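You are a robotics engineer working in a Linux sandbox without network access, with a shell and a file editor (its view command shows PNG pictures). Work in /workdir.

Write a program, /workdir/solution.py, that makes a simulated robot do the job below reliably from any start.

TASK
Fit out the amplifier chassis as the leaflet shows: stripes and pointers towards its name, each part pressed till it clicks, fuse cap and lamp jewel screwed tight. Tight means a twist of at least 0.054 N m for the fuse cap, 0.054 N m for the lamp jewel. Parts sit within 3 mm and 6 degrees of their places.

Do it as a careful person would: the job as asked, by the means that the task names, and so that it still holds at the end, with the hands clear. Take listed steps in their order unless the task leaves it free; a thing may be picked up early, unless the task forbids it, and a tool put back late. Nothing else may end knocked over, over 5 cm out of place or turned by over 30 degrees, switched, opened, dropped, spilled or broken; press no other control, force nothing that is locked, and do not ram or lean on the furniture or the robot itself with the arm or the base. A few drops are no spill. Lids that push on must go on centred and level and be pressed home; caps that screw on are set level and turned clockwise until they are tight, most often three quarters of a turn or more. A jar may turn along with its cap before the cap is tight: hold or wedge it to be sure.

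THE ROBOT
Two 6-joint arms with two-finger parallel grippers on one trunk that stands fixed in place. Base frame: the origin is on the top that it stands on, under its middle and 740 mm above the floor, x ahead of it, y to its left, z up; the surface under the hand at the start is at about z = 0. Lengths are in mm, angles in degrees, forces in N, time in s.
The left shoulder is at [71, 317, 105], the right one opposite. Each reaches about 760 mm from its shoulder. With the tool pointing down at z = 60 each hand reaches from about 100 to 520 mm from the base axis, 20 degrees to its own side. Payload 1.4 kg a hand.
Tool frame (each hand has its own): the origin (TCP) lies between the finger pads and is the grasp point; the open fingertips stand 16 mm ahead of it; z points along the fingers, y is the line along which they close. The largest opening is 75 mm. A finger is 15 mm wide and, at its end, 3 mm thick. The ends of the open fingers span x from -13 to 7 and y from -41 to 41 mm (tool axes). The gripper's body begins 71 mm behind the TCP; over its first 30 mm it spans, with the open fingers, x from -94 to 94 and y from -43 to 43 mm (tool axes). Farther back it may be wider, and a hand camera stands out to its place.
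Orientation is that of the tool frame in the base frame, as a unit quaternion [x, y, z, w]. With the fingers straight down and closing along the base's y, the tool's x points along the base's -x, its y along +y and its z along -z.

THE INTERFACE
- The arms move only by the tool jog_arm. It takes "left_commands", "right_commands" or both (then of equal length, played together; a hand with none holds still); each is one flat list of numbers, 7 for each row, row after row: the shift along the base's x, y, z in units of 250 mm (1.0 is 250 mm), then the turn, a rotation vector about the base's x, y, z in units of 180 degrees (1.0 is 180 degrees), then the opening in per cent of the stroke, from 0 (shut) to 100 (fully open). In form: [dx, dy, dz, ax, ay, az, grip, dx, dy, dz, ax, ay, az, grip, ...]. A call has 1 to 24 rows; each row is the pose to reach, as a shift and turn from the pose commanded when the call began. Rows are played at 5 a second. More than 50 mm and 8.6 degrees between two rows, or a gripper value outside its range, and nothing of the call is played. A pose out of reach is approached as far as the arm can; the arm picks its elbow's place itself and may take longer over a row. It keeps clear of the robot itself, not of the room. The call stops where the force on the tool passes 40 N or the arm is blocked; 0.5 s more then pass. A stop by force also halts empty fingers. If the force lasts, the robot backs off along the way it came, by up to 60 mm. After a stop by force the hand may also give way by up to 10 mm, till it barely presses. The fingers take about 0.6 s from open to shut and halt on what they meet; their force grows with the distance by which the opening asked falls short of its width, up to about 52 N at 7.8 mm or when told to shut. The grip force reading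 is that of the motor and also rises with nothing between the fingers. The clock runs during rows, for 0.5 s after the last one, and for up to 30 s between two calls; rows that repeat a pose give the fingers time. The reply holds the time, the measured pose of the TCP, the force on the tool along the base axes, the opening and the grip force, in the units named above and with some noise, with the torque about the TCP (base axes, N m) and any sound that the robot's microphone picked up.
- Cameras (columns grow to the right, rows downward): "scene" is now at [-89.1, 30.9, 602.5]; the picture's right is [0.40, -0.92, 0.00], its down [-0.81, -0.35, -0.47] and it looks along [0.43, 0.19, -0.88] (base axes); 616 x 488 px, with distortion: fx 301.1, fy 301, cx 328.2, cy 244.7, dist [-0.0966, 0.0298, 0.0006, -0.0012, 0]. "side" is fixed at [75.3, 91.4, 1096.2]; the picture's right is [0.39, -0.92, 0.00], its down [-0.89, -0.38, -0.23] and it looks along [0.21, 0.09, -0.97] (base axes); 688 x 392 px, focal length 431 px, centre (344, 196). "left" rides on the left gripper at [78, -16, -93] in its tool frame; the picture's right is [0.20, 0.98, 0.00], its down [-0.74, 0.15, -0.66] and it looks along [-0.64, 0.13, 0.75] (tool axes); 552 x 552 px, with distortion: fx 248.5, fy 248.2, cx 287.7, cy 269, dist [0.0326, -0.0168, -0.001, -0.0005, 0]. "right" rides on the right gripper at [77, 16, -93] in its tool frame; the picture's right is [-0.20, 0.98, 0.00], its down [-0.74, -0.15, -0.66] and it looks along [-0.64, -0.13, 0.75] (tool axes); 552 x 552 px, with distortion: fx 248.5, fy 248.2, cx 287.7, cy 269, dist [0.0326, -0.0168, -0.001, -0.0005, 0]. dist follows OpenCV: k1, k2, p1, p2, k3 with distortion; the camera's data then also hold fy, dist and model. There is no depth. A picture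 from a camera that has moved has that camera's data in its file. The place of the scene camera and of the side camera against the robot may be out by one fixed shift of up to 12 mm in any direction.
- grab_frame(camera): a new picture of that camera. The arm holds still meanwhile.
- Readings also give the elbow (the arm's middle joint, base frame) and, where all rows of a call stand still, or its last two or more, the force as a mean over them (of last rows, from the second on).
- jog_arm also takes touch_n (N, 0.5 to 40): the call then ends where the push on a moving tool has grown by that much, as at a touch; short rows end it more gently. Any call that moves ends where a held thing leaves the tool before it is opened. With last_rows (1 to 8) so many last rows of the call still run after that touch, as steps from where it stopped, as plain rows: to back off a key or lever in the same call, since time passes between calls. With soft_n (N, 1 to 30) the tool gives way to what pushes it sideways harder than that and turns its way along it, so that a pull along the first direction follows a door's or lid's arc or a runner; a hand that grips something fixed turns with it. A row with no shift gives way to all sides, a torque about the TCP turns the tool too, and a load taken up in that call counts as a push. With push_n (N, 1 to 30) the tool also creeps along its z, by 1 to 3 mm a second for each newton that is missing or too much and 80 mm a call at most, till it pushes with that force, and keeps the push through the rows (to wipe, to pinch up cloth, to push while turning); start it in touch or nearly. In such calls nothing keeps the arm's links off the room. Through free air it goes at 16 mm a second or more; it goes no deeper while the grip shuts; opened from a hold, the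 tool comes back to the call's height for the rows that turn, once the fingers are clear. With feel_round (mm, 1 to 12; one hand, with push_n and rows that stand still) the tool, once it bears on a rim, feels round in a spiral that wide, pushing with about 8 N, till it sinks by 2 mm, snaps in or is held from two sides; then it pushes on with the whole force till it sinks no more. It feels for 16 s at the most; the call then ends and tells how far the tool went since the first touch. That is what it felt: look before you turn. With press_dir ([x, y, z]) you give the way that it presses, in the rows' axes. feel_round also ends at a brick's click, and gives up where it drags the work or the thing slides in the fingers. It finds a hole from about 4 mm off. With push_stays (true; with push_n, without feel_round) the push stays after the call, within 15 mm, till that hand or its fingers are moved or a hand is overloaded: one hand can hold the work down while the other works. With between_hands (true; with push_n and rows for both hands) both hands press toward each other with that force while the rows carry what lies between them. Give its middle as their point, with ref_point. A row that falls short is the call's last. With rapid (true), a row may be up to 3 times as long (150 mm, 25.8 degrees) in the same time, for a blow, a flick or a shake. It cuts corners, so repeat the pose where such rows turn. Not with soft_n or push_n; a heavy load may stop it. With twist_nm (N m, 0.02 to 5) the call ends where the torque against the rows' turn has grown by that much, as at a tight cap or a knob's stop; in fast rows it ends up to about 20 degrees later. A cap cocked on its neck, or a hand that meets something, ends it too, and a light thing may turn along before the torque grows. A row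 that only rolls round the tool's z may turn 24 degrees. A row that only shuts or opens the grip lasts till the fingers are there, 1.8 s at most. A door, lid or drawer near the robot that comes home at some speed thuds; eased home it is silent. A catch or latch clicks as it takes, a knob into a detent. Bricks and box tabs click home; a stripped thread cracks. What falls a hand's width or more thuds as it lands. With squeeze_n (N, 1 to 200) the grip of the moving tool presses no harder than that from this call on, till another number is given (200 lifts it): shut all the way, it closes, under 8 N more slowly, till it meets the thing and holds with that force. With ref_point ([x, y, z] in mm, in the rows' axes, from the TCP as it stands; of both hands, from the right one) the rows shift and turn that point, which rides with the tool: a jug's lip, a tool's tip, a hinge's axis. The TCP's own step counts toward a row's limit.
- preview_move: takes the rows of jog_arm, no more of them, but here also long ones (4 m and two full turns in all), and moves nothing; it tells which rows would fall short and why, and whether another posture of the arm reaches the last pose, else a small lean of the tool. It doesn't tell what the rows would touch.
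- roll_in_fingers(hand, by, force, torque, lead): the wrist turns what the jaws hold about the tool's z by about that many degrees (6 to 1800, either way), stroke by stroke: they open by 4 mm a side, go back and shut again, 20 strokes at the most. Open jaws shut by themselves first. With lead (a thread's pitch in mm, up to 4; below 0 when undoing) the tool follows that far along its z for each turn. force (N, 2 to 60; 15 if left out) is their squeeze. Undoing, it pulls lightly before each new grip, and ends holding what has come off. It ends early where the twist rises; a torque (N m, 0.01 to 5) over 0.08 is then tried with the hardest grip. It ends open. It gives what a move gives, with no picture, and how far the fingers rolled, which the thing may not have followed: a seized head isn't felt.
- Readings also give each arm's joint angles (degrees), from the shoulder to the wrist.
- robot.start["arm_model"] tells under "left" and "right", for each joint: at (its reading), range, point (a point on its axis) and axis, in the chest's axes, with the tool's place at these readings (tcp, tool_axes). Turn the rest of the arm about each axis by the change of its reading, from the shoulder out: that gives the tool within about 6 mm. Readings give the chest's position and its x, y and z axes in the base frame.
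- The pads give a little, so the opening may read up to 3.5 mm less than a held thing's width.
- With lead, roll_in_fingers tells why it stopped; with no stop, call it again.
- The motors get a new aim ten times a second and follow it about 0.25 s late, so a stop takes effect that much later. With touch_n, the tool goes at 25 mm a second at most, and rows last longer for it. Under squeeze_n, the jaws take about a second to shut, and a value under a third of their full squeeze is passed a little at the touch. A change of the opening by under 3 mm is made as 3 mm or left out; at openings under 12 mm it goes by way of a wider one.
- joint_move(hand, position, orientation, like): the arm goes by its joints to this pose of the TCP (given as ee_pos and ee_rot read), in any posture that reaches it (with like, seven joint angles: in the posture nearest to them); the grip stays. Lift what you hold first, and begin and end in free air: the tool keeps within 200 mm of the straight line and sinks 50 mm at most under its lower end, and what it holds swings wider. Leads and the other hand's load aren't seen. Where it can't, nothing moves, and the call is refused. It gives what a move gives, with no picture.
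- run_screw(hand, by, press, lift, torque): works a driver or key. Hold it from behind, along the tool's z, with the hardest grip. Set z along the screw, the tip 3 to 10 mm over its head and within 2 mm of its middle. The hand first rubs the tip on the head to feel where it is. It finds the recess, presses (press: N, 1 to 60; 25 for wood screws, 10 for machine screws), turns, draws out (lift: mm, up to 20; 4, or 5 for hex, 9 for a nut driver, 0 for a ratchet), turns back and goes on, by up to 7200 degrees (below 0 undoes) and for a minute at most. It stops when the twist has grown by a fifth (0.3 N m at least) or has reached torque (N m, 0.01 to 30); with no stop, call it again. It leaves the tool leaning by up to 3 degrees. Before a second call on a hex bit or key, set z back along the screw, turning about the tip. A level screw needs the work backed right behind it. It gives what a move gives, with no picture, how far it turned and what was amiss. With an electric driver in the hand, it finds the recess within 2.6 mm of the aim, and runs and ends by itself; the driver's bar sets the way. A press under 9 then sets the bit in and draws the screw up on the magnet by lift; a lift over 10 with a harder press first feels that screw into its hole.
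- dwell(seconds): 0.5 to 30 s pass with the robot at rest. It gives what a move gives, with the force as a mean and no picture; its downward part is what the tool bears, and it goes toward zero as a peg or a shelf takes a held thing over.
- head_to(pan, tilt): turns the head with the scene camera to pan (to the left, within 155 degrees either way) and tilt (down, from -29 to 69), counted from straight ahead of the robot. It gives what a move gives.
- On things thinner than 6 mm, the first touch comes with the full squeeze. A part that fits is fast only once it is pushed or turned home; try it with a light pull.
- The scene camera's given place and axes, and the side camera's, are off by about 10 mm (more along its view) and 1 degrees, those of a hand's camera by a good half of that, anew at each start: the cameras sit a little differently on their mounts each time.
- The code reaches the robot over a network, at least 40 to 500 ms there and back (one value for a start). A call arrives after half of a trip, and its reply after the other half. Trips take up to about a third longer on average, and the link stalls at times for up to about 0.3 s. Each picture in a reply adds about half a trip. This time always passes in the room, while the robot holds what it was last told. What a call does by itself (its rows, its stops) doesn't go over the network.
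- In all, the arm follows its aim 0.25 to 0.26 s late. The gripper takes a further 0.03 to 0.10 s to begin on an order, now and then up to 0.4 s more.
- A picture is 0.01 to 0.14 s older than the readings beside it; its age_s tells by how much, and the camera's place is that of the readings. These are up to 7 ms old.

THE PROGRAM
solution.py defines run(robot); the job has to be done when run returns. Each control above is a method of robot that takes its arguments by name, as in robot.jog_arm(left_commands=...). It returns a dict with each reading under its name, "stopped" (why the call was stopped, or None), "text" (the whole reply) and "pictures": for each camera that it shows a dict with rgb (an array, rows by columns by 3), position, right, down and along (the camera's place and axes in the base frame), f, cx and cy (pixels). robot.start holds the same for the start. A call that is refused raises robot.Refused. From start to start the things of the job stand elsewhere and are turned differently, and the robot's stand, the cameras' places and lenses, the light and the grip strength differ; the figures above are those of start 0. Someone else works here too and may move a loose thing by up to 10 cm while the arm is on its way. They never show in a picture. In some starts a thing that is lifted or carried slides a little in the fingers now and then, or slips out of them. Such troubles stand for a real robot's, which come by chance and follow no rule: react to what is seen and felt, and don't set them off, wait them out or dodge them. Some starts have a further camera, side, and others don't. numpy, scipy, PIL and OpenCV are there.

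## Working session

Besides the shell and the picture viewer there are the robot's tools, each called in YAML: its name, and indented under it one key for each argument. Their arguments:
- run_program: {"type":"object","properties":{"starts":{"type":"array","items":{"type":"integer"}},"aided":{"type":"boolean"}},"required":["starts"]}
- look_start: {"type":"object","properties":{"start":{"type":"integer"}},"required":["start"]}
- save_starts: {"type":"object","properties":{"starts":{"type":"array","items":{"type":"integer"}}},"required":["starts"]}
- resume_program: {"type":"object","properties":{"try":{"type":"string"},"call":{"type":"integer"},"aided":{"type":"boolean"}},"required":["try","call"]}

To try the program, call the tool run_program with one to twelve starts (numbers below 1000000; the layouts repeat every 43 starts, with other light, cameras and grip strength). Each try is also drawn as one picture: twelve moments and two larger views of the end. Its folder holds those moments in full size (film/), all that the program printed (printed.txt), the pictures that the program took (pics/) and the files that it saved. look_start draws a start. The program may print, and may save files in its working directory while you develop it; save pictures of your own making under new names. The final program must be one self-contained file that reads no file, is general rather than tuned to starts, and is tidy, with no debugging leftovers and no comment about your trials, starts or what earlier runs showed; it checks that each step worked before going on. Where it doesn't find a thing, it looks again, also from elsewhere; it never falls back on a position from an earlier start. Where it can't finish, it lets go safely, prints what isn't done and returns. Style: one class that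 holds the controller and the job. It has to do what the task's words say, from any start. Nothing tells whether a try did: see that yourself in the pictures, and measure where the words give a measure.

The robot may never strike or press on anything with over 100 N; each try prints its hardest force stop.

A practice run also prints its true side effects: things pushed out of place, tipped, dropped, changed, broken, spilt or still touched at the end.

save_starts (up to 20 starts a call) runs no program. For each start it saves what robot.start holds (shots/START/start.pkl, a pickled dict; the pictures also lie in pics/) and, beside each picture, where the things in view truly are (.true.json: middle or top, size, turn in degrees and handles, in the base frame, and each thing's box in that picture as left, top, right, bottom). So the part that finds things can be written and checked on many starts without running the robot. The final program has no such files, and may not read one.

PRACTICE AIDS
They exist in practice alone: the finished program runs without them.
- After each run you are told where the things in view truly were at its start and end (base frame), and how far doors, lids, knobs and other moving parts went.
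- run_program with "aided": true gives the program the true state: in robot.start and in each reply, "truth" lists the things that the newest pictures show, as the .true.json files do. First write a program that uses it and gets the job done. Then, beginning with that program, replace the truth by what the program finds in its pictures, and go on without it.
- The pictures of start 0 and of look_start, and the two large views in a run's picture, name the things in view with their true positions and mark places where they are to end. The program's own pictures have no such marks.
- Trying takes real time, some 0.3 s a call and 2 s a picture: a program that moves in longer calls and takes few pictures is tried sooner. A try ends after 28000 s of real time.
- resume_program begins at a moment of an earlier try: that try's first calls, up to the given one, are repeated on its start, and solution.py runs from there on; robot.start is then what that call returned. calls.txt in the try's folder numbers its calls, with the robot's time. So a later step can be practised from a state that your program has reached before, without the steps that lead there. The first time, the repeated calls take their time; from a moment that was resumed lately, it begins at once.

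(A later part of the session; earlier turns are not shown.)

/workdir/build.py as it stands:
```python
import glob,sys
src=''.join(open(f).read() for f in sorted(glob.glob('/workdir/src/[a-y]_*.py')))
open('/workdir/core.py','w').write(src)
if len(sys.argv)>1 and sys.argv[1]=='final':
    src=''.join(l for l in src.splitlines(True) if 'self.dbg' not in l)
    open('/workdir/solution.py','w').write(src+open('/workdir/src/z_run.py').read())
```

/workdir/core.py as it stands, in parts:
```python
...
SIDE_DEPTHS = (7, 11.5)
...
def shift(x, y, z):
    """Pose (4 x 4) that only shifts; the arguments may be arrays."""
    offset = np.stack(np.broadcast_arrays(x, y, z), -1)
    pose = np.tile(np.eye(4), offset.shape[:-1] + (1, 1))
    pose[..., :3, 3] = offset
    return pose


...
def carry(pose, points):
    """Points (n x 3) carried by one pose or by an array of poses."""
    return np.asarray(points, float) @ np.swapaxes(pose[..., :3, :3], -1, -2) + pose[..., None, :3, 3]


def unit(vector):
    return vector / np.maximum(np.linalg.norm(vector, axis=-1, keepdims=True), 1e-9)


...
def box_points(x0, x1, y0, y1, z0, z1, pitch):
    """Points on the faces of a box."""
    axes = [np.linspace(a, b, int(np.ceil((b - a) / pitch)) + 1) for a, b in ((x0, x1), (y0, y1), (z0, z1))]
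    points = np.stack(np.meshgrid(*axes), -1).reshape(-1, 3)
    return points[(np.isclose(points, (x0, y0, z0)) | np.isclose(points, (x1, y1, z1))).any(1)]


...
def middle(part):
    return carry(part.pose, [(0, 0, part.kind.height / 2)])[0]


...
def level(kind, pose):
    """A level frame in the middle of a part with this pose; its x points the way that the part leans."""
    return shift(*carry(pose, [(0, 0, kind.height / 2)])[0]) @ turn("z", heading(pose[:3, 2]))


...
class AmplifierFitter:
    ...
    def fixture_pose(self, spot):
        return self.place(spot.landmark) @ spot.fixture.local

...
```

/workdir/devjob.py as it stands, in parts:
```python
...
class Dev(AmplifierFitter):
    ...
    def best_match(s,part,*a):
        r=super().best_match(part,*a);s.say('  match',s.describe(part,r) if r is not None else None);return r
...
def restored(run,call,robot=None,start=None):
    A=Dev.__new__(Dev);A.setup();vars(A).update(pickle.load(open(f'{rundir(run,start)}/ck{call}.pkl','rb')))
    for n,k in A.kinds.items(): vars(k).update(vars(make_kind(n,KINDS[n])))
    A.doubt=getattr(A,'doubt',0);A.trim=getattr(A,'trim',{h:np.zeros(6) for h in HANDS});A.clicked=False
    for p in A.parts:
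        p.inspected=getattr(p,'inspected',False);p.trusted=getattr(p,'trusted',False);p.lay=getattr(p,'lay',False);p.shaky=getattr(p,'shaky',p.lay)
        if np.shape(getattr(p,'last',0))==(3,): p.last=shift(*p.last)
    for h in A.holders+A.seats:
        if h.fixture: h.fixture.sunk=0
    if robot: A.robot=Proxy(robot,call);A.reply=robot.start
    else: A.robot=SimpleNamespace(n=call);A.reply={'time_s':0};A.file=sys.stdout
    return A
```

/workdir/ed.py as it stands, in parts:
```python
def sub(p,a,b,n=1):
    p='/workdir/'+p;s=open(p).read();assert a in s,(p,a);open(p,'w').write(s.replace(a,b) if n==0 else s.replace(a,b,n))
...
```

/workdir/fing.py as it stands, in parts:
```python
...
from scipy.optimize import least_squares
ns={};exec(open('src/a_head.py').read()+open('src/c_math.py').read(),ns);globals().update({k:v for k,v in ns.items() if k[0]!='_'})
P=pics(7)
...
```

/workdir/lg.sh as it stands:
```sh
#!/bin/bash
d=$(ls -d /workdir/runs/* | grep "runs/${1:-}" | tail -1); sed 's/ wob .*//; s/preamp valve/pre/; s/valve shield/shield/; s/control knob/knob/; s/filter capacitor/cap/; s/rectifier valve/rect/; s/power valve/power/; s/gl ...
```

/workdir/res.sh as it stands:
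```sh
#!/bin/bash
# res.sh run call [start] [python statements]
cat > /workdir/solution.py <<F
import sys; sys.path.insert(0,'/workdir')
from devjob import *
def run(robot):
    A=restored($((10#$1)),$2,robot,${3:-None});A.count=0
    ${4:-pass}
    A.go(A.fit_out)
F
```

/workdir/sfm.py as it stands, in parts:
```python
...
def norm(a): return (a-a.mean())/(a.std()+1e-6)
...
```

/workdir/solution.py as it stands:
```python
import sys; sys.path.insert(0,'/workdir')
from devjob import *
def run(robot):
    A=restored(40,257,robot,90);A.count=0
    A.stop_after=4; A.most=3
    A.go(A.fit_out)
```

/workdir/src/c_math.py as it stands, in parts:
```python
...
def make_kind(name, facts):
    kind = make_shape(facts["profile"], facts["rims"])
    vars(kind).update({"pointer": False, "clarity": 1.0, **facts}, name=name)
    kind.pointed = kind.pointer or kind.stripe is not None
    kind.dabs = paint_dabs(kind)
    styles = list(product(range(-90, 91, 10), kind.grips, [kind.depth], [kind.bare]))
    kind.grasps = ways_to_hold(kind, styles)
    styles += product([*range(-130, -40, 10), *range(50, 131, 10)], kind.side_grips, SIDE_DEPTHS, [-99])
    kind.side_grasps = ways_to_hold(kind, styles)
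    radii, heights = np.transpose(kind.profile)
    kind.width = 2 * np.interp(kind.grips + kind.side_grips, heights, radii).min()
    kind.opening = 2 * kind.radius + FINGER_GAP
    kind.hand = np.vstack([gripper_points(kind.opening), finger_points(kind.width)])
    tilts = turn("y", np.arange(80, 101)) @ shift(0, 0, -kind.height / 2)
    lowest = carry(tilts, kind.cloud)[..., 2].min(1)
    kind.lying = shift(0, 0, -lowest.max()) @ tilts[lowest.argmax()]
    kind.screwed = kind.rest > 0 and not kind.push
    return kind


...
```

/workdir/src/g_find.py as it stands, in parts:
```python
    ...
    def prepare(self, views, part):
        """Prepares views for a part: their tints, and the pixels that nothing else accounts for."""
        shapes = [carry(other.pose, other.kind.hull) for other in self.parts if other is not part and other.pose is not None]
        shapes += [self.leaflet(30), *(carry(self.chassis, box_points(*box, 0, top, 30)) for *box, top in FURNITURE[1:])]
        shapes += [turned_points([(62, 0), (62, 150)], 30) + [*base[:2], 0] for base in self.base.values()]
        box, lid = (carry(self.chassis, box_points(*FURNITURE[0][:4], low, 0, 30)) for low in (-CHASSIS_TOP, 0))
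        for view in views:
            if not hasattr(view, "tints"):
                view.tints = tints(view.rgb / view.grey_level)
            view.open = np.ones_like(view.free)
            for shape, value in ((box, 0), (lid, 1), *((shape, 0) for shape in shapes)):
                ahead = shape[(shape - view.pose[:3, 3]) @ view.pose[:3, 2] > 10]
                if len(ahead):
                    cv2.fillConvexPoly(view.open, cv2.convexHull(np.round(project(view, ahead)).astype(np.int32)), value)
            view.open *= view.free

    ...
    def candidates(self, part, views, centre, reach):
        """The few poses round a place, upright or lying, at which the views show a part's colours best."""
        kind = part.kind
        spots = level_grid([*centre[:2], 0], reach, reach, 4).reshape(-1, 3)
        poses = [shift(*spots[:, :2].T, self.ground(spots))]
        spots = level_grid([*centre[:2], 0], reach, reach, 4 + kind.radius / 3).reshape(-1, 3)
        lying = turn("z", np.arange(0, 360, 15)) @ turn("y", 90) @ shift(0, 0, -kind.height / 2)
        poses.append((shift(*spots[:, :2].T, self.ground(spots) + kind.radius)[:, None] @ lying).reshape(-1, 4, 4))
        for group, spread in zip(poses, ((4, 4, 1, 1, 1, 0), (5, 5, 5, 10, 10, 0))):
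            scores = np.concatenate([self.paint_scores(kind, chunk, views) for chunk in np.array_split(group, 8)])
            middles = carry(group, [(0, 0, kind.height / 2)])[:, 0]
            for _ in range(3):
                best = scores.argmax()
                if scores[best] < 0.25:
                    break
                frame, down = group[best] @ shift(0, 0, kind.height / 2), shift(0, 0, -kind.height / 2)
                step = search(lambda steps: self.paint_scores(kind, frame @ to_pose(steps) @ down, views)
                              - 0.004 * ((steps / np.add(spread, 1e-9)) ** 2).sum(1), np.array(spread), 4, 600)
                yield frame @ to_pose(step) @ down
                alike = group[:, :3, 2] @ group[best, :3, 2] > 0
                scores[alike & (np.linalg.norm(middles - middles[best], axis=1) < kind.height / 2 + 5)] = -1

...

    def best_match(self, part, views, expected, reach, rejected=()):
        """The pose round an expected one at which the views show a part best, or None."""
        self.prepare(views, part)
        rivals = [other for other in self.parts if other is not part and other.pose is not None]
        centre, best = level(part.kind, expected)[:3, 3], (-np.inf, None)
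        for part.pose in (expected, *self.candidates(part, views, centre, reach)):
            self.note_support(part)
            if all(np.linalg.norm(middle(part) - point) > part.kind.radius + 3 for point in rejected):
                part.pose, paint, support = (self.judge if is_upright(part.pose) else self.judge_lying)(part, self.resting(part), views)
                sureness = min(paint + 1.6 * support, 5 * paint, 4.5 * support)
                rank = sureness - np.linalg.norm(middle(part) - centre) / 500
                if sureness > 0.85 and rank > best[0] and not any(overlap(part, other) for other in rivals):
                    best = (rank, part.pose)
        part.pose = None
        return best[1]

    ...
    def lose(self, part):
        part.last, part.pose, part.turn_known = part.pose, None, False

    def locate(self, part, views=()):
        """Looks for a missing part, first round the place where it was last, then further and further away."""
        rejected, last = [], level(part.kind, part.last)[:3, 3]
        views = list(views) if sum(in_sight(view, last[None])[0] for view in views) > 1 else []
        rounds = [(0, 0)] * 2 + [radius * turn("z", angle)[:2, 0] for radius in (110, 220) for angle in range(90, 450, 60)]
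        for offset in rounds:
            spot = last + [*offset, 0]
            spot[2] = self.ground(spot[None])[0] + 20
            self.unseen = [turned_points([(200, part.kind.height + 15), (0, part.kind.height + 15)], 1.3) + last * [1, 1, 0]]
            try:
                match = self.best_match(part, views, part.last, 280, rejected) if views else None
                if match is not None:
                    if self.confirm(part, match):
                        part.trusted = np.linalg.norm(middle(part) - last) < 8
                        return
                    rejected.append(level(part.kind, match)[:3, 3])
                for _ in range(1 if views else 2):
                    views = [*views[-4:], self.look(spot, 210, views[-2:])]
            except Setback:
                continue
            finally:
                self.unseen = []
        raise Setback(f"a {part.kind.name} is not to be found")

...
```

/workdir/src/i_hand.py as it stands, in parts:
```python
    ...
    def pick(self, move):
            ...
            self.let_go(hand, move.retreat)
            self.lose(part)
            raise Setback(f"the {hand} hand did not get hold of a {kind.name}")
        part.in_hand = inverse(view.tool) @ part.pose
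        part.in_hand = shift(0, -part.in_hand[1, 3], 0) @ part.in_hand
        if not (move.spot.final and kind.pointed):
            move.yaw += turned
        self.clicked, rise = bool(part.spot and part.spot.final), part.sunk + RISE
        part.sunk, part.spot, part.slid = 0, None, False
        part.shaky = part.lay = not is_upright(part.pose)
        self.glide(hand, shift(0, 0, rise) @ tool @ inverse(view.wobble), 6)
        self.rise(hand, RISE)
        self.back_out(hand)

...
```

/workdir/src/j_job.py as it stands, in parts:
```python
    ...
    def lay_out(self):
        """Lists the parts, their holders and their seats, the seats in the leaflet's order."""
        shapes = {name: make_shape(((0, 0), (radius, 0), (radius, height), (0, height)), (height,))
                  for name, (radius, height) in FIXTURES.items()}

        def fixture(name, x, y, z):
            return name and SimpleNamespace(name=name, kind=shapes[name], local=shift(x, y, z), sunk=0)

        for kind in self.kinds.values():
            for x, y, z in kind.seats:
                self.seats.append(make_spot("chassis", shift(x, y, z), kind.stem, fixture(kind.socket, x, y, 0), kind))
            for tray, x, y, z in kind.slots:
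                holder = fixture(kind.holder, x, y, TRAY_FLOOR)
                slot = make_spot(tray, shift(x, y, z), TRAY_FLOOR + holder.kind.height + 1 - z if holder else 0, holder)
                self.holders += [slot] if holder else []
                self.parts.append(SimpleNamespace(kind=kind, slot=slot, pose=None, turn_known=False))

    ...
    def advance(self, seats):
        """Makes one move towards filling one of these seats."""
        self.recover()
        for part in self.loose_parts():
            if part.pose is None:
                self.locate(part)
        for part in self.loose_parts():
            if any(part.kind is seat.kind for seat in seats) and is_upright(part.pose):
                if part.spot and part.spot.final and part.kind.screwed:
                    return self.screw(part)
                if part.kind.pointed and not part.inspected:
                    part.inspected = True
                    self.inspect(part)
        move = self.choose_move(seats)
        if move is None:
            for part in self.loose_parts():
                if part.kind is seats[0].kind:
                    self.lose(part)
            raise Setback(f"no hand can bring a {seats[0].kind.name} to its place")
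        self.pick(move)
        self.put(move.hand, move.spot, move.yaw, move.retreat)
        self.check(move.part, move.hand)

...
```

resume_program:
  try: "040_start90"
  call: 257
  aided: true

```text
start 90: the program crashed; ended at 576 s after 0 calls; force stops 0; side effects: none; picture: runs/041_start90/film.png
truly, at the start (base frame, mm): filter capacitor middle [340.0, 590.0, 44.0], turned -87.0 degrees; filter capacitor middle [340.0, 430.0, 44.0], turned -80.0 degrees; rectifier valve middle [400.0, 620.0, 23.0], turned -75.0 degrees; power valve middle [417.0, 510.0, 51.0], turned -97.0 degrees; power valve middle [417.0, 430.0, 51.0], turned -95.0 degrees; preamp valve middle [263.0, 590.0, 38.0], turned -81.0 degrees; preamp valve middle [263.0, 510.0, 38.0], turned -102.0 degrees; preamp valve middle [263.0, 430.0, 38.0], turned -82.0 degrees; valve shield middle [417.0, -30.0, 37.0], turned -83.0 degrees; valve shield middle [417.0, -110.0, 37.0], turned -91.0 degrees; valve shield middle [417.0, -190.0, 37.0], turned -95.0 degrees; control knob middle [340.0, -30.0, 15.0], turned -95.0 degrees; control knob middle [340.0, -110.0, 15.0], turned -96.0 degrees; control knob middle [340.0, -190.0, 15.0], turned -91.0 degrees; fuse cap middle [263.0, -110.0, 18.0], turned -90.0 degrees; lamp jewel middle [263.0, -190.0, 15.0], turned -90.0 degrees
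truly, at the end (base frame, mm): glass fuse middle [263.0, -30.0, 21.0], turned -90.0 degrees; filter capacitor middle [413.0, 231.0, 87.0], turned -90.0 degrees; filter capacitor middle [413.0, 169.0, 87.0], turned -90.0 degrees; rectifier valve middle [341.0, 592.0, 56.0], turned -107.0 degrees; power valve middle [340.0, 240.0, 94.0], turned -90.0 degrees; power valve middle [340.0, 172.0, 94.0], turned -89.0 degrees; preamp valve middle [264.0, 591.0, 38.0], turned -81.0 degrees; preamp valve middle [264.0, 511.0, 38.0], turned -102.0 degrees; preamp valve middle [264.0, 431.0, 38.0], turned -82.0 degrees; valve shield middle [417.0, -30.0, 37.0], turned -83.0 degrees; valve shield middle [417.0, -110.0, 37.0], turned -91.0 degrees; valve shield middle [417.0, -190.0, 37.0], turned -95.0 degrees; control knob middle [340.0, -30.0, 15.0], turned -95.0 degrees; control knob middle [340.0, -110.0, 15.0], turned -96.0 degrees; control knob middle [340.0, -190.0, 15.0], turned -91.0 degrees; fuse cap middle [263.0, -110.0, 18.0], turned -90.0 degrees
Traceback (most recent call last):
  File "solution.py", line 4, in run
    A=restored(40,257,robot,90);A.count=0
  File "/workdir/devjob.py", line 127, in restored
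    A=Dev.__new__(Dev);A.setup();vars(A).update(pickle.load(open(f'{rundir(run,start)}/ck{call}.pkl','rb')))
                                                            ~~~~^^^^^^^^^^^^^^^^^^^^^^^^^^^^^^^^^^^^^^^^^^
FileNotFoundError: [Errno 2] No such file or directory: '/workdir/runs/040_start90/ck257.pkl'
```

```bash
cd /workdir && W=150 ./lg.sh | grep -v settle | sed 's/ marks.*//' | head -50
```

```text
(no output)
```

```bash
cd /workdir && ls runs/040_start90/ck* | sed 's/.*ck//; s/.pkl//' | sort -n | tr '\n' ' '; echo; ls runs/040_start88/ck* | sed 's/.*ck//; s/.pkl//' | sort -n | tr '\n' ' '; ./lg.sh '040_start88$' | grep "=== seat" | awk '{printf "%s:%s ",$1,$6}'; ./res.sh 40 300 90 "A.stop_after=4; A.most=3"
```

```text
52 86 112 149 178 207 253 283 329 400 442 479 504 530 556 591 618 647 672 708 806 833 935 969 1000 
52 93 127 162 188 220 258 284 317 342 367 393 421 449 475 527 630 659 750 783 816 843 52:cap 93:cap 127:power 162:power 188:rect 220:rect 258:rect 284:pre 317:pre 342:pre 367:shield 393:shield 421:shield 449:fuse 475:jewel 527:jewel 630:jewel 659:jewel 750:knob 783:knob 816:knob 843:knob 
```

resume_program:
  try: "040_start90"
  call: 300
  aided: true

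```text
start 90: the program crashed; ended at 676 s after 0 calls; force stops 0; side effects: none; picture: runs/042_start90/film.png
truly, at the start (base frame, mm): filter capacitor middle [340.0, 590.0, 44.0], turned -87.0 degrees; filter capacitor middle [340.0, 430.0, 44.0], turned -80.0 degrees; rectifier valve middle [400.0, 620.0, 23.0], turned -75.0 degrees; power valve middle [417.0, 510.0, 51.0], turned -97.0 degrees; power valve middle [417.0, 430.0, 51.0], turned -95.0 degrees; preamp valve middle [263.0, 590.0, 38.0], turned -81.0 degrees; preamp valve middle [263.0, 510.0, 38.0], turned -102.0 degrees; preamp valve middle [263.0, 430.0, 38.0], turned -82.0 degrees; valve shield middle [417.0, -30.0, 37.0], turned -83.0 degrees; valve shield middle [417.0, -110.0, 37.0], turned -91.0 degrees; valve shield middle [417.0, -190.0, 37.0], turned -95.0 degrees; control knob middle [340.0, -30.0, 15.0], turned -95.0 degrees; control knob middle [340.0, -110.0, 15.0], turned -96.0 degrees; control knob middle [340.0, -190.0, 15.0], turned -91.0 degrees; fuse cap middle [263.0, -110.0, 18.0], turned -90.0 degrees; lamp jewel middle [263.0, -190.0, 15.0], turned -90.0 degrees
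truly, at the end (base frame, mm): filter capacitor middle [413.0, 231.0, 87.0], turned -90.0 degrees; filter capacitor middle [413.0, 169.0, 87.0], turned -90.0 degrees; rectifier valve middle [373.0, 406.0, 29.0], turned -145.0 degrees; power valve middle [340.0, 240.0, 94.0], turned -90.0 degrees; power valve middle [340.0, 172.0, 94.0], turned -89.0 degrees; preamp valve middle [264.0, 591.0, 38.0], turned -81.0 degrees; preamp valve middle [264.0, 511.0, 38.0], turned -102.0 degrees; preamp valve middle [264.0, 431.0, 38.0], turned -82.0 degrees; valve shield middle [417.0, -30.0, 37.0], turned -83.0 degrees; valve shield middle [417.0, -110.0, 37.0], turned -91.0 degrees; valve shield middle [417.0, -190.0, 37.0], turned -95.0 degrees; control knob middle [340.0, -30.0, 15.0], turned -95.0 degrees; control knob middle [340.0, -110.0, 15.0], turned -96.0 degrees; control knob middle [340.0, -190.0, 15.0], turned -91.0 degrees; fuse cap middle [263.0, -110.0, 18.0], turned -90.0 degrees; lamp jewel middle [263.0, -190.0, 15.0], turned -90.0 degrees
Traceback (most recent call last):
  File "solution.py", line 4, in run
    A=restored(40,300,robot,90);A.count=0
  File "/workdir/devjob.py", line 127, in restored
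    A=Dev.__new__(Dev);A.setup();vars(A).update(pickle.load(open(f'{rundir(run,start)}/ck{call}.pkl','rb')))
                                                            ~~~~^^^^^^^^^^^^^^^^^^^^^^^^^^^^^^^^^^^^^^^^^^
FileNotFoundError: [Errno 2] No such file or directory: '/workdir/runs/040_start90/ck300.pkl'
```

```bash
cd /workdir && W=150 ./lg.sh | grep -v settle | sed 's/ marks.*//' | head -50
```

```text
(no output)
```

```bash
cd /workdir && ./res.sh 40 253 90 "A.stop_after=4; A.most=3"
```

```text
(no output)
```

resume_program:
  try: "040_start90"
  call: 253
  aided: true

```text
start 90: the program ran to its end; ended at 635 s after 30 calls; force stops 0; side effects: none; picture: runs/043_start90/film.png
truly, at the start (base frame, mm): filter capacitor middle [340.0, 590.0, 44.0], turned -87.0 degrees; filter capacitor middle [340.0, 430.0, 44.0], turned -80.0 degrees; rectifier valve middle [400.0, 620.0, 23.0], turned -75.0 degrees; power valve middle [417.0, 510.0, 51.0], turned -97.0 degrees; power valve middle [417.0, 430.0, 51.0], turned -95.0 degrees; preamp valve middle [263.0, 590.0, 38.0], turned -81.0 degrees; preamp valve middle [263.0, 510.0, 38.0], turned -102.0 degrees; preamp valve middle [263.0, 430.0, 38.0], turned -82.0 degrees; valve shield middle [417.0, -30.0, 37.0], turned -83.0 degrees; valve shield middle [417.0, -110.0, 37.0], turned -91.0 degrees; valve shield middle [417.0, -190.0, 37.0], turned -95.0 degrees; control knob middle [340.0, -30.0, 15.0], turned -95.0 degrees; control knob middle [340.0, -110.0, 15.0], turned -96.0 degrees; control knob middle [340.0, -190.0, 15.0], turned -91.0 degrees; fuse cap middle [263.0, -110.0, 18.0], turned -90.0 degrees; lamp jewel middle [263.0, -190.0, 15.0], turned -90.0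 degrees
truly, at the end (base frame, mm): filter capacitor middle [413.0, 231.0, 87.0], turned -90.0 degrees; filter capacitor middle [413.0, 169.0, 87.0], turned -90.0 degrees; rectifier valve middle [341.0, 308.0, 99.0], turned -89.0 degrees; power valve middle [340.0, 240.0, 94.0], turned -90.0 degrees; power valve middle [340.0, 172.0, 94.0], turned -89.0 degrees; preamp valve middle [264.0, 511.0, 38.0], turned -102.0 degrees; preamp valve middle [264.0, 431.0, 38.0], turned -82.0 degrees; valve shield middle [417.0, -30.0, 37.0], turned -83.0 degrees; valve shield middle [417.0, -110.0, 37.0], turned -91.0 degrees; valve shield middle [417.0, -190.0, 37.0], turned -95.0 degrees; control knob middle [340.0, -30.0, 15.0], turned -95.0 degrees; control knob middle [340.0, -110.0, 15.0], turned -96.0 degrees; control knob middle [340.0, -190.0, 15.0], turned -91.0 degrees; fuse cap middle [263.0, -110.0, 18.0], turned -90.0 degrees; lamp jewel middle [263.0, -190.0, 15.0], turned -90.0 degrees; amplifier chassis middle [340.0, 200.0, 54.0], turned -90.0 degrees
done 5
```

```bash
cd /workdir && W=150 ./lg.sh | grep -v settle | sed 's/ marks.*//' | head -50
```

```text
 253 569s === seat 4 rect cpu 0
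 257 575s m True 0.46 0.44 rect at [1.2 391.8 -42.9] yaw -16.1 | err [0.2 -0.2 0.1] T -17 tilt 0 foot -43 known
 257 575s plan rect [1.2 391.8 -42.9] left cost 5.3 tilt 20 az 10 h 62 yaw 0 final 0.1s
 257 575s PICK left rect at [1.2 391.8 -42.9] yaw -16.1 | err [0.2 -0.2 0.1] T -17 tilt 0 foot -43
 261 585s m True 0.51 0.41 rect at [2 391.3 -43] yaw -16.8 | err [1 -0.6 0] T -17 tilt 0 foot -43 known
 264 591s m True 0.53 0.35 rect at [1.9 391.4 -43.2] yaw -17 | err [0.8 -0.5 -0.2] T -17 tilt 0 foot -43 known
 267 598s opening 37.4
 267 598s PUT [0 108 0] yaw 0
 271 608s held rect at [-0.5 108.1 36.4] yaw -0.2 tilt 0.2 | err [0.5 0.2 0.4] T 1 tilt 0 foot 36 sup 0.75 0.69 apart 0.6
 271 608s holder 0.63 chassis
 274 614s held rect at [-0.4 106.6 17.5] yaw -0.4 tilt 0.3 | err [0.6 -0.1 -0.5] T 1 tilt 1 foot 17 sup 0.71 0.65 apart 0.5
 274 614s holder 0.61 chassis
 276 621s lower [2 0.4 8.8] F [-0.6 1 4.5]
 276 621s gap [2 0.4 8.8] F [-0.6 1 4.5]
 277 623s gap [1.7 0.2 5.2] F [-1.6 0.3 8.8]
 278 625s gap [1.9 0.2 3.8] F [0.2 0.4 13.7]
 279 627s gap [2.3 0.8 2.7] F [0.7 1.4 18.2]
 280 629s ! heard: snap
 280 629s gap [0.4 1 -3.9] F [0.3 0.9 20.5]
 280 629s gap [0.4 1 -3.9] F [0.3 0.9 20.5]
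 281 632s press True [2.7 0.7 -0.6]
 283 635s === seat 5 pre cpu 4
 283 635s exit
 283 635s done 5 cpu 4
```

```bash
cd /workdir && ./res.sh 40 449 88 "A.most=16; A.drops={'glass fuse':[(-30,-200,20,0)],'fuse cap':[(-30,-330,50,0)],'lamp jewel':[(-140,-200,40,10)],'control knob':[(-30,-330,60,10),(-50,-100,70,0)]}"
```

```text
(no output)
```

resume_program:
  try: "040_start88"
  call: 449
  aided: true

```text
start 88: the program ran to its end; ended at 1875 s after 286 calls; force stops 0; side effects: none; picture: runs/044_start88/film.png
truly, at the start (base frame, mm): filter capacitor middle [340.0, 640.0, 44.0], turned -87.0 degrees; filter capacitor middle [340.0, 480.0, 44.0], turned -80.0 degrees; rectifier valve middle [401.0, 671.0, 23.0], turned -73.0 degrees; power valve middle [417.0, 560.0, 51.0], turned -97.0 degrees; power valve middle [417.0, 480.0, 51.0], turned -95.0 degrees; preamp valve middle [263.0, 640.0, 38.0], turned -81.0 degrees; preamp valve middle [263.0, 560.0, 38.0], turned -102.0 degrees; preamp valve middle [263.0, 480.0, 38.0], turned -82.0 degrees; valve shield middle [417.0, 20.0, 37.0], turned -83.0 degrees; valve shield middle [417.0, -60.0, 37.0], turned -91.0 degrees; valve shield middle [417.0, -140.0, 37.0], turned -95.0 degrees; control knob middle [340.0, 20.0, 15.0], turned -95.0 degrees; control knob middle [340.0, -60.0, 15.0], turned -96.0 degrees; control knob middle [340.0, -140.0, 15.0], turned -91.0 degrees; fuse cap middle [263.0, -60.0, 18.0], turned -90.0 degrees; lamp jewel middle [263.0, -140.0, 15.0], turned -90.0 degrees
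truly, at the end (base frame, mm): glass fuse middle [308.0, 48.0, 21.0], turned -83.0 degrees; filter capacitor middle [413.0, 281.0, 87.0], turned -90.0 degrees; filter capacitor middle [413.0, 219.0, 87.0], turned -90.0 degrees; rectifier valve middle [341.0, 358.0, 99.0], turned -90.0 degrees; power valve middle [340.0, 290.0, 94.0], turned -90.0 degrees; power valve middle [340.0, 222.0, 94.0], turned -91.0 degrees; preamp valve middle [270.0, 320.0, 81.0], turned -91.0 degrees; preamp valve middle [270.0, 372.0, 81.0], turned -89.0 degrees; preamp valve middle [270.0, 268.0, 81.0], turned -91.0 degrees; valve shield middle [270.0, 372.0, 80.0], turned -12.0 degrees; valve shield middle [270.0, 320.0, 80.0], turned -98.0 degrees; valve shield middle [270.0, 268.0, 80.0], turned -105.0 degrees; control knob middle [340.0, 20.0, 15.0], turned -95.0 degrees; control knob middle [340.0, -60.0, 15.0], turned -96.0 degrees; control knob middle [340.0, -140.0, 15.0], turned -91.0 degrees; fuse cap middle [263.0, -60.0, 18.0], turned -90.0 degrees
dropped on purpose
no hand can bring a glass fuse to its place
no hand can bring a glass fuse to its place
no hand can bring a glass fuse to its place
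no hand can bring a glass fuse to its place
no hand can bring a glass fuse to its place
no hand can bring a glass fuse to its place
no hand can bring a glass fuse to its place
no hand can bring a glass fuse to its place
no hand can bring a glass fuse to its place
no hand can bring a glass fuse to its place
no hand can bring a glass fuse to its place
no hand can bring a glass fuse to its place
no hand can bring a glass fuse to its place
no hand can bring a glass fuse to its place
no hand can bring a glass fuse to its place
done 11
```

```bash
cd /workdir && W=150 ./lg.sh | grep -v "settle\|=== seat\|gap\|stroke\|holder\|opening" | sed 's/ marks.*//' | head -90
```

```text
 450 1198s plan fuse [-76.8 -230.4 -44.6] left cost 7.7 tilt 0 az 40 h 39 yaw 340 final 0.1s
 450 1198s PICK left fuse at [-76.8 -230.4 -44.6] yaw -0.1 tilt 0
 454 1210s m True 0.59 0.31 fuse at [-76.8 -229.7 -45] yaw -0.1 | err [0.2 0.3 0] T 0 tilt 0 foot -45
 459 1224s m True 0.51 0.37 fuse at [-76.8 -229.8 -45] yaw -0.1 | err [0.2 0.1 0] T 0 tilt 0 foot -45
 463 1234s DROP fuse -30 -200 20
 465 1238s SETBACK dropped on purpose
 465 1238s LOCATE fuse [-30.6 -201.2 20.4]
 473 1253s match fuse at [-26.3 -98.6 3.9] yaw -93 tilt 102.9 head 86 | err [7.7 118.9 29.4] T 7 tilt 0 foot -45
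 481 1272s match fuse at [-24.7 -100.5 1.5] yaw -81.5 tilt 94.9 head 91 | err [7.8 117.4 29.1] T 7 tilt 0 foot -45
 481 1272s plan fuse NONE 0.1s
 481 1272s SETBACK no hand can bring a fuse to its place
 481 1272s LOCATE fuse [-24.7 -100.5 1.5]
 489 1290s match fuse at [-29.2 -45.4 0.8] yaw -91.6 tilt 94.5 head 88 | err [4.3 172.5 28.6] T 7 tilt 0 foot -45
 498 1312s match fuse at [-28.4 -45.4 3] yaw 87.7 tilt 89.9 head 90 | err [4.7 172.6 32] T 7 tilt 0 foot -45
 498 1312s plan fuse NONE 0.1s
 498 1312s SETBACK no hand can bring a fuse to its place
 498 1312s LOCATE fuse [-28.4 -45.4 3]
 506 1331s match fuse at [-29.6 -45.1 2.8] yaw -91.3 tilt 90
 514 1351s match fuse at [-28.8 -46 0] yaw 90.3 tilt 89.8 head 90 | err [4.1 171.9 29] T 7 tilt 0 foot -45
 514 1351s plan fuse NONE 0.1s
 514 1351s SETBACK no hand can bring a fuse to its place
 514 1351s LOCATE fuse [-28.8 -46 0]
 522 1368s match fuse at [-28.8 -45.9 0.1] yaw 93.4 tilt 90 head 90 | err [4.2 172.1 29.1] T 7 tilt 0 foot -45
 530 1388s match fuse at [-28.8 -46.2 0.2] yaw -89.9 tilt 90.4 head 90 | err [4.2 171.8 29.1] T 7 tilt 0 foot -45
 530 1388s plan fuse NONE 0.1s
 530 1388s SETBACK no hand can bring a fuse to its place
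 530 1388s LOCATE fuse [-28.8 -46.2 0.2]
 538 1406s match fuse at [-28.5 -45.3 2.7] yaw 91.8 tilt 90 head 90 | err [4.6 172.6 31.7] T 7 tilt 0 foot -45
 546 1426s match fuse at [-28.9 -46.3 0.5] yaw -90.5 tilt 91.9
 546 1426s plan fuse NONE 0.1s
 546 1426s SETBACK no hand can bring a fuse to its place
 546 1426s LOCATE fuse [-28.9 -46.3 0.5]
 554 1444s match fuse at [-29.7 -43.1 2.8] yaw 89.2 tilt 90
 562 1461s match fuse at [-28.9 -45.3 0.3] yaw -94.2 tilt 91.8 head 90 | err [4.2 172.6 28.8] T 7 tilt 0 foot -45
 562 1461s plan fuse NONE 0.2s
 562 1461s SETBACK no hand can bring a fuse to its place
 562 1461s LOCATE fuse [-28.9 -45.3 0.3]
 570 1478s match fuse at [-28.7 -46.1 -0.3] yaw 91.6 tilt 89.3 head 90 | err [4.3 171.8 28.9] T 7 tilt 0 foot -45
 578 1498s match fuse at [-28.1 -45.3 -1.8] yaw -93.9 tilt 91.1 head 90 | err [4.9 172.6 26.9] T 7 tilt 0 foot -45
 578 1498s plan fuse NONE 0.1s
 578 1498s SETBACK no hand can bring a fuse to its place
 578 1498s LOCATE fuse [-28.1 -45.3 -1.8]
 587 1519s match fuse at [-30.5 -44.4 6.7] yaw -92.8 tilt 106 head 86 | err [3.7 172.9 31.3] T 7 tilt 0 foot -45
 596 1541s match fuse at [-28.7 -45.3 2.7] yaw 91.4 tilt 90 head 90 | err [4.5 172.7 31.7] T 7 tilt 0 foot -45
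 596 1541s plan fuse NONE 0.1s
 596 1541s SETBACK no hand can bring a fuse to its place
 596 1541s LOCATE fuse [-28.7 -45.3 2.7]
 604 1560s match fuse at [-28.8 -46.2 0.1] yaw -91.2 tilt 90.3
 612 1580s match fuse at [-28.3 -45.2 2.8] yaw -89.8 tilt 90 head 90 | err [4.7 172.8 31.8] T 7 tilt 0 foot -45
 612 1580s plan fuse NONE 0.1s
 612 1580s SETBACK no hand can bring a fuse to its place
 612 1580s LOCATE fuse [-28.3 -45.2 2.8]
 621 1601s match fuse at [-27.8 -45.5 -6.5] yaw 90.8 tilt 76.8
 629 1622s match fuse at [-29.8 -45.4 2.7] yaw -91.2 tilt 90 head 90 | err [3.4 172.6 31.7] T 7 tilt 0 foot -45
 629 1622s plan fuse NONE 0.1s
 629 1622s SETBACK no hand can bring a fuse to its place
 629 1622s LOCATE fuse [-29.8 -45.4 2.7]
 638 1643s match fuse at [-29.1 -42.2 1.4] yaw -92.4 tilt 103.8
 647 1666s match fuse at [-30.1 -10.1 2.7] yaw 93.2 tilt 90.1 head -90 | err [3 175.9 31.7] T 7 tilt 0 foot -45
 647 1666s plan fuse NONE 0.1s
 647 1666s SETBACK no hand can bring a fuse to its place
 647 1666s LOCATE fuse [-30.1 -10.1 2.7]
 656 1685s match fuse at [-29.8 -45.1 2.6] yaw -91.5 tilt 90 head 89 | err [3.6 172.9 31.6] T 7 tilt 0 foot -45
 666 1713s match fuse at [-31.1 -45 5.4] yaw -93.7 tilt 103.2
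 666 1713s plan fuse NONE 0.1s
 666 1713s SETBACK no hand can bring a fuse to its place
 666 1713s LOCATE fuse [-31.1 -45 5.4]
 675 1733s match fuse at [-28.9 -41.9 0.9] yaw -91.5 tilt 105.4 head 87 | err [5 175.5 25.6] T 7 tilt 0 foot -45
 683 1751s match fuse at [-28.9 -13 0.9] yaw 92.4 tilt 92.2 head -90 | err [4.2 173 29.3] T 7 tilt 0 foot -45
 683 1751s plan fuse NONE 0.1s
 683 1751s SETBACK no hand can bring a fuse to its place
 683 1751s LOCATE fuse [-28.9 -13 0.9]
 692 1772s match fuse at [39 -14 7.1] yaw 96.6 tilt 104.2
 701 1795s match fuse at [45 -48 -6] yaw 86.3 tilt 84.4 head 91 | err [77.7 169.4 24.6] T 7 tilt 0 foot -45
 701 1795s plan fuse NONE 0.1s
 701 1795s SETBACK no hand can bring a fuse to its place
 701 1795s LOCATE fuse [45 -48 -6]
 709 1813s match fuse at [-29.5 22.4 7.4] yaw -90.5 tilt 104.8
 718 1836s match fuse at [-29.3 25.6 1.6] yaw -93.6 tilt 104
 718 1836s plan fuse NONE 0.1s
 718 1836s SETBACK no hand can bring a fuse to its place
 718 1836s LOCATE fuse [-29.3 25.6 1.6]
 727 1856s match fuse at [-28.9 26 0.8] yaw -91.6 tilt 103 head 88 | err [5.2 243.5 26.2] T 7 tilt 0 foot -45
 735 1874s match fuse at [-28.8 55.7 -0.2] yaw -89.4 tilt 89.7 head -90 | err [4.6 241.7 28.9] T 7 tilt 0 foot -45
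 735 1874s plan fuse NONE 0.1s
 735 1874s SETBACK no hand can bring a fuse to its place
 735 1874s exit
 735 1874s done 11 cpu 102
```

```bash
cd /workdir && cat > /tmp/e4.py <<'F'
import sys; sys.path.insert(0,'/workdir')
from ed import *
sub('src/g_find.py','''        box, lid = (carry''','''        if part.kind.clarity < 1:
            shapes += [carry(self.chassis @ shift(*place), box_points(-2 - tall / 2, 2 + tall / 2, -2 - wide / 2, 2 + wide / 2, 0, 0, 30))
                       for _, place, wide, tall in MARKS]
            shapes += [carry(self.fixture_pose(spot), spot.fixture.kind.hull + 4 * unit(spot.fixture.kind.hull * [1, 1, 0] + 1e-6))
                       for spot in self.seats + self.holders if spot.fixture and spot.fixture.name not in (part.kind.holder, part.kind.socket)]
        box, lid = (carry''')
sub('src/g_find.py','''        rejected, last = [], level(part.kind, part.last)[:3, 3]
''','''        rejected, last = part.rejected, level(part.kind, part.last)[:3, 3]
''')
sub('src/g_find.py','''        raise Setback(f"a {part.kind.name} is not to be found")''','''        rejected.clear()
        raise Setback(f"a {part.kind.name} is not to be found")''')
sub('src/j_job.py','''pose=None, turn_known=False))''','''pose=None, last=None, turn_known=False, rejected=[]))''')
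sub('src/j_job.py','''                if part.kind is seats[0].kind:
                    self.lose(part)
''','''                if part.kind is seats[0].kind:
                    part.rejected += [middle(part)] * part.doubtful
                    self.lose(part)
''') if False else None
F
python3 /tmp/e4.py; sed -n '/def locate/,/def confirm/p' src/g_find.py
```

```text
    def locate(self, part, views=()):
        """Looks for a missing part, first round the place where it was last, then further and further away."""
        rejected, last = part.rejected, level(part.kind, part.last)[:3, 3]
        views = list(views) if sum(in_sight(view, last[None])[0] for view in views) > 1 else []
        rounds = [(0, 0)] * 2 + [radius * turn("z", angle)[:2, 0] for radius in (110, 220) for angle in range(90, 450, 60)]
        for offset in rounds:
            spot = last + [*offset, 0]
            spot[2] = self.ground(spot[None])[0] + 20
            self.unseen = [turned_points([(200, part.kind.height + 15), (0, part.kind.height + 15)], 1.3) + last * [1, 1, 0]]
            try:
                match = self.best_match(part, views, part.last, 280, rejected) if views else None
                if match is not None:
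                    if self.confirm(part, match):
                        part.trusted = np.linalg.norm(middle(part) - last) < 8
                        return
                    rejected.append(level(part.kind, match)[:3, 3])
                for _ in range(1 if views else 2):
                    views = [*views[-4:], self.look(spot, 210, views[-2:])]
            except Setback:
                continue
            finally:
                self.unseen = []
        rejected.clear()
        raise Setback(f"a {part.kind.name} is not to be found")

    def confirm(self, part, pose):
```

```bash
cd /workdir && cat > /tmp/e5.py <<'F'
import sys; sys.path.insert(0,'/workdir')
from ed import *
sub('src/j_job.py','''                if part.kind is seats[0].kind:
                    self.lose(part)
''','''                if part.kind is seats[0].kind:
                    part.rejected += [middle(part)] if part.trusted else []
                    self.lose(part)
''')
sub('src/g_find.py','''            for _ in range(3):
                best = scores.argmax()''','''            for point in part.rejected:
                scores[np.linalg.norm(middles - point, axis=1) < kind.radius + 6] = -1
            for _ in range(3):
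                best = scores.argmax()''')
sub('src/g_find.py','def best_match(self, part, views, expected, reach, rejected=()):','def best_match(self, part, views, expected, reach):')
sub('src/g_find.py','part.kind.radius + 3 for point in rejected)','part.kind.radius + 3 for point in part.rejected)')
sub('src/g_find.py','rejected, last = part.rejected, level(','last = level(')
sub('src/g_find.py','part.last, 280, rejected) if','part.last, 280) if')
sub('src/g_find.py','''                    rejected.append(level(''','''                    part.rejected.append(level(''')
sub('src/g_find.py','''        rejected.clear()
''','''        part.rejected = []
''')
sub('src/i_hand.py','''        part.sunk, part.spot, part.slid = 0, None, False
''','''        part.sunk, part.spot, part.slid, part.rejected = 0, None, False, []
''')
sub('src/c_math.py','kind.side_grips, SIDE_DEPTHS, [-99])','kind.side_grips, np.add(SIDE_DEPTHS, max(10 - kind.radius, 0)), [-99])')
sub('devjob.py',"p.shaky=getattr","p.rejected=getattr(p,'rejected',[]);p.shaky=getattr")
F
python3 /tmp/e5.py; python3 build.py; python3 tfuse.py;  ./res.sh 40 449 88 "A.most=16; A.drops={'glass fuse':[(-30,-200,20,12)],'fuse cap':[(-30,-330,50,0)],'lamp jewel':[(-140,-200,40,10)],'control knob':[(-30,-330,60,10),(-50,-100,70,0)]}"
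```

```text
('post', False) 88 [-0.05, -0.01, 0.16, 0.51, 0.68] [0.04, 0.06, 0.13, 0.27, 0.41] [0.06, 0.11, 0.19, 0.33, 0.44]
('post', True) 32 [0.03, 0.46, 0.54, 0.67, 0.71] [0.24, 0.27, 0.36, 0.43, 0.46] [0.34, 0.41, 0.51, 0.58, 0.61]
('ring', False) 90 [-0.08, -0.06, 0.0, 0.15, 0.74] [0.0, 0.02, 0.06, 0.16, 0.74] [0.01, 0.02, 0.06, 0.21, 0.89]
('ring', True) 84 [0.08, 0.33, 0.54, 0.65, 0.71] [0.27, 0.31, 0.5, 0.74, 0.76] [0.42, 0.46, 0.63, 0.89, 0.9]
```

resume_program:
  try: "040_start88"
  call: 449
  aided: true

```text
start 88: the program ran to its end; ended at 2802 s after 609 calls; force stops 0; side effects: none; picture: runs/045_start88/film.png
truly, at the start (base frame, mm): filter capacitor middle [340.0, 640.0, 44.0], turned -87.0 degrees; filter capacitor middle [340.0, 480.0, 44.0], turned -80.0 degrees; rectifier valve middle [401.0, 671.0, 23.0], turned -73.0 degrees; power valve middle [417.0, 560.0, 51.0], turned -97.0 degrees; power valve middle [417.0, 480.0, 51.0], turned -95.0 degrees; preamp valve middle [263.0, 640.0, 38.0], turned -81.0 degrees; preamp valve middle [263.0, 560.0, 38.0], turned -102.0 degrees; preamp valve middle [263.0, 480.0, 38.0], turned -82.0 degrees; valve shield middle [417.0, 20.0, 37.0], turned -83.0 degrees; valve shield middle [417.0, -60.0, 37.0], turned -91.0 degrees; valve shield middle [417.0, -140.0, 37.0], turned -95.0 degrees; control knob middle [340.0, 20.0, 15.0], turned -95.0 degrees; control knob middle [340.0, -60.0, 15.0], turned -96.0 degrees; control knob middle [340.0, -140.0, 15.0], turned -91.0 degrees; fuse cap middle [263.0, -60.0, 18.0], turned -90.0 degrees; lamp jewel middle [263.0, -140.0, 15.0], turned -90.0 degrees
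truly, at the end (base frame, mm): filter capacitor middle [413.0, 281.0, 87.0], turned -90.0 degrees; filter capacitor middle [413.0, 219.0, 87.0], turned -90.0 degrees; rectifier valve middle [341.0, 358.0, 99.0], turned -90.0 degrees; power valve middle [340.0, 290.0, 94.0], turned -90.0 degrees; power valve middle [341.0, 222.0, 94.0], turned -91.0 degrees; valve shield middle [270.0, 372.0, 80.0], turned -12.0 degrees; valve shield middle [270.0, 320.0, 80.0], turned -98.0 degrees; valve shield middle [270.0, 268.0, 80.0], turned -105.0 degrees; control knob middle [270.0, 218.0, 60.0], turned -90.0 degrees; control knob middle [270.0, 172.0, 60.0], turned -89.0 degrees; control knob middle [270.0, 126.0, 60.0], turned -90.0 degrees; fuse cap middle [336.0, 167.0, 75.0], turned 79.0 degrees; lamp jewel middle [324.0, 122.0, 61.0], turned -43.0 degrees; valve tray middle [340.0, 560.0, 10.0], turned -90.0 degrees; teal t-shirt middle [340.0, -340.0, 27.0], its own corners (two of the hem, then the upper outer ends) [[363.0, -391.0, 8.0], [334.0, -336.0, 7.0], [402.0, -308.0, 6.0], [225.0, -384.0, 7.0]], the middle of its top edge [305.0, -295.0, 7.0], 22% lying open; shirt basket middle [330.0, -342.0, 20.0], turned -90.0 degrees
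truly, parts that move: beech bench leaf turns from 0 (shut) to 90 (open) degrees: 90 at the start, 90 to 90 on the way, 90 at the end
the left arm fell short: out of reach, approached as far as the arm can: row 7 (row 7: joint 4 at its end (1 is at the shoulder); short by 5.0 mm
the left hand is caught on something
the left arm fell short: out of reach, approached as far as the arm can: row 7 (row 7: joint 4 at its end (1 is at the shoulder); short by 8.0 mm
dropped on purpose
the left arm does not reach that far
dropped on purpose
done 17
```

```bash
cd /workdir && W=150 ./lg.sh | grep -v "settle\|=== seat\|gap\|stroke\|holder\|opening" | sed 's/ marks.*//' | head -60
```

```text
 450 1198s plan fuse [-76.8 -230.4 -44.6] left cost 7.7 tilt 0 az 40 h 39 yaw 340 final 0.1s
 450 1198s PICK left fuse at [-76.8 -230.4 -44.6] yaw -0.1 tilt 0
 454 1210s m True 0.58 0.34 fuse at [-76.8 -229.7 -45] yaw -0.1 | err [0.2 0.3 0] T 0 tilt 0 foot -45
 458 1220s m True 0.50 0.25 fuse at [-76.8 -229.8 -45] yaw -0.1 | err [0.2 0.2 0] T 0 tilt 0 foot -45
 462 1231s SETBACK the left arm fell short: out of reach, approached as far as the arm can: row 7 (row 7: joint 4 at its end (1 is at the shoulder); s
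 462 1231s PUT [-77.1 -230.1 -45] yaw 170
 467 1247s held fuse at [-75.5 -230.4 -8.3] yaw 169.9 tilt 0.4 | err [0.5 -0.5 0.7] T 169 tilt 1 foot -9 sup 0.32 0.13 apart 1.5
 469 1256s lower [1.3 -0.9 5.3] F [0.3 -0.2 0.7]
 470 1258s felt -7
 475 1274s SETBACK the left hand is caught on something
 476 1276s PUT [-76.1 -230.9 -45] yaw 220
 479 1284s held fuse at [-74.9 -230.1 -8] yaw -140.2 tilt 0.7 | err [0.2 -1 0] T -141 tilt 1 foot -8 sup 0.35 0.13 apart 1.1
 481 1293s lower [0.9 -0.1 11.5] F [0.5 -0.3 4.1]
 482 1295s felt -0.8
 485 1301s held fuse at [-75.8 -230.4 -28.8] yaw -140.3 tilt 0.4 | err [0.3 -0.4 0.2] T -142 tilt 1 foot -29 sup 0.34 0.18 apart 6.1
 487 1310s lower [1.4 -0.7 12] F [-0.1 -0.2 6.7]
 491 1318s held fuse at [-74.7 -230.9 -28.3] yaw -140.1 tilt 0.6 | err [0.4 -0.8 0.7] T -142 tilt 1 foot -29 sup 0.23 0.15 apart 8.5
 493 1327s lower [1.4 -0.9 11.9] F [-0.9 0.6 7.5]
 497 1335s held fuse at [-75.6 -233.9 -28.4] yaw -139.9 tilt 0.5 | err [0.4 -0.8 0.6] T -142 tilt 1 foot -29 sup 0.30 0.14 apart 8.9
 499 1344s lower [1.7 -0.8 11.8] F [-1.1 -0.8 7.7]
 503 1352s held fuse at [-75.1 -227.5 -28.6] yaw -140.3 tilt 0.6 | err [1 -0.4 0.4] T -142 tilt 1 foot -29 sup 0.35 0.15 apart 2
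 505 1361s lower [1.3 -1.5 11.8] F [-0.2 1.1 7.3]
 509 1370s held fuse at [-71.1 -230 -28.7] yaw -140.1 tilt 0.5 | err [0.9 0.1 0.3] T -142 tilt 1 foot -29 sup 0.27 0.15 apart 9.5
 511 1378s lower [1.3 -1.5 0] F [0.2 0.2 1.6]
 516 1386s m True 0.65 0.36 fuse at [-76.9 -230.1 -45] yaw -140.1 | err [1.1 -0.1 0] T -142 tilt 0 foot -45
 516 1386s plan fuse [-76.9 -230.1 -45] left cost 8.4 tilt 0 az -230 h 39 yaw 220 final 0.1s
 516 1386s PICK left fuse at [-76.9 -230.1 -45] yaw -140.1 | err [1.1 -0.1 0] T -142 tilt 0 foot -45
 520 1397s m True 0.56 0.35 fuse at [-76.9 -229.7 -45] yaw -140.1 | err [1.1 0.3 0] T -142 tilt 0 foot -45
 523 1404s m True 0.50 0.31 fuse at [-76.8 -229.7 -45] yaw -140.1 | err [1.2 0.3 0] T -142 tilt 0 foot -45
 526 1412s PUT [-4 -83 0] yaw 220
 529 1418s held fuse at [-3.7 -82.4 43.7] yaw -140.1 tilt 0.6 | err [0.3 -0.3 0.7] T -142 tilt 2 foot 43 sup 0.37 0.15 apart 1
 532 1426s held fuse at [-3.8 -82.7 23.7] yaw -140.3 tilt 0.8 | err [0.2 -0.5 -0.3] T -142 tilt 2 foot 23 sup 0.36 0.15 apart 7.7
 535 1437s lower [1 -0.8 -0.3] F [1.3 0.4 3.6]
 540 1444s m True 0.62 0.33 fuse at [-3.7 -83 0] yaw -140 | err [0.3 0 0] T -143 tilt 0 foot 0
 540 1444s plan jewel [-76.8 -390.5 -44.5] left cost 12.4 tilt 0 az -180 h 18 yaw 120 final 0.1s
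 540 1444s plan fuse cap [-76.8 -310.6 -44] left cost 8.9 tilt 0 az -160 h 19 yaw 30 final 0.1s
 540 1444s PICK left fuse cap at [-76.8 -310.6 -44] yaw -0.1 | err [0.2 -0.6 0.5] T 0 tilt 0 foot -45
 547 1467s m True 0.75 0.57 fuse cap at [-77.5 -310.3 -45] yaw -0.1 | err [-0.5 -0.3 -0.5] T 0 tilt 0 foot -45
 550 1474s m True 0.75 0.49 fuse cap at [-77.6 -310.9 -44.9] yaw -0.1 | err [-0.6 -0.9 -0.4] T 0 tilt 0 foot -45
 553 1480s m True 0.75 0.46 fuse cap at [-78 -311.2 -44.9] yaw -0.1 | err [-1.1 -1.2 -0.4] T 0 tilt 0 foot -45
 557 1490s SETBACK the left arm fell short: out of reach, approached as far as the arm can: row 7 (row 7: joint 4 at its end (1 is at the shoulder); s
 557 1490s PUT [-40 -210 -45] yaw 150
 561 1501s held fuse cap at [-38.7 -209.9 -20.2] yaw 150.3 tilt 0.9 | err [1.1 0.2 -0.7] T 150 tilt 1 foot -20 sup 0.51 0.45 apart 0.9
 565 1513s held fuse cap at [-39.6 -209.6 -40.8] yaw 150.6 tilt 0.5 | err [1.3 0.4 -0.3] T 150 tilt 0 foot -41 sup 0.46 0.41 apart 0.6
 567 1518s lower [0.5 -1.5 1.4] F [0.1 0.6 0]
 572 1526s m True 0.74 0.57 fuse cap at [-39.8 -210.3 -45] yaw 150.3 | err [1.2 -0.3 -0.5] T 150 tilt 0 foot -45
 572 1526s plan jewel [-76.8 -390.5 -44.5] left cost 13 tilt 0 az 40 h 18 yaw 270 final 0.1s
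 572 1526s plan fuse cap [-39.8 -210.3 -45] left cost 9.4 tilt 20 az 60 h 19 yaw 170 final 0.1s
 572 1526s PICK left fuse cap at [-39.8 -210.3 -45] yaw 150.3 | err [1.2 -0.3 -0.5] T 150 tilt 0 foot -45
 578 1544s m True 0.76 0.63 fuse cap at [-41 -210.6 -45.1] yaw 150.3 | err [0 -0.6 -0.6] T 150 tilt 0 foot -45
 581 1551s m True 0.75 0.59 fuse cap at [-40.3 -211.1 -45] yaw 150.3 | err [0.7 -1.2 -0.5] T 150 tilt 0 foot -45
 584 1557s m True 0.76 0.61 fuse cap at [-40.3 -211.2 -45] yaw 150.3 | err [0.7 -1.2 -0.5] T 150 tilt 0 foot -45
 587 1565s PUT [-4 -83 12] yaw 170
 590 1572s held fuse cap at [-3.4 -83.3 44.9] yaw 170 tilt 0.2 | err [-0.4 -1.3 -0.6] T 169 tilt 1 foot 45 sup 0.44 0.39 apart 1
 595 1587s held fuse cap at [-1.6 -82.9 25.2] yaw 170.2 tilt 0.4 | err [-0.7 -0.9 -0.3] T 169 tilt 1 foot 25 sup 0.40 0.36 apart 1.4
 597 1594s lower [1.3 0.8 6.9] F [0.1 -1.6 3.5]
 601 1602s held fuse cap at [-1.8 -82.6 25.2] yaw 170.3 tilt 0.3 | err [0.1 -0.6 -0.3] T 169 tilt 1 foot 26 sup 0.38 0.36 apart 1.4
 603 1610s lower [-0.6 0.8 1.6] F [0.6 -1.2 2.4]
 608 1617s m True 0.76 0.67 fuse cap at [-4.1 -83.4 14.9] yaw 170 | err [-0.1 -0.4 0.4] T 168 tilt 0 foot 15
 614 1635s m True 0.48 0.51 fuse cap at [-4.1 -82.9 15] yaw 170 | err [-0.1 0.1 0.5] T 168 tilt 0 foot 15
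```

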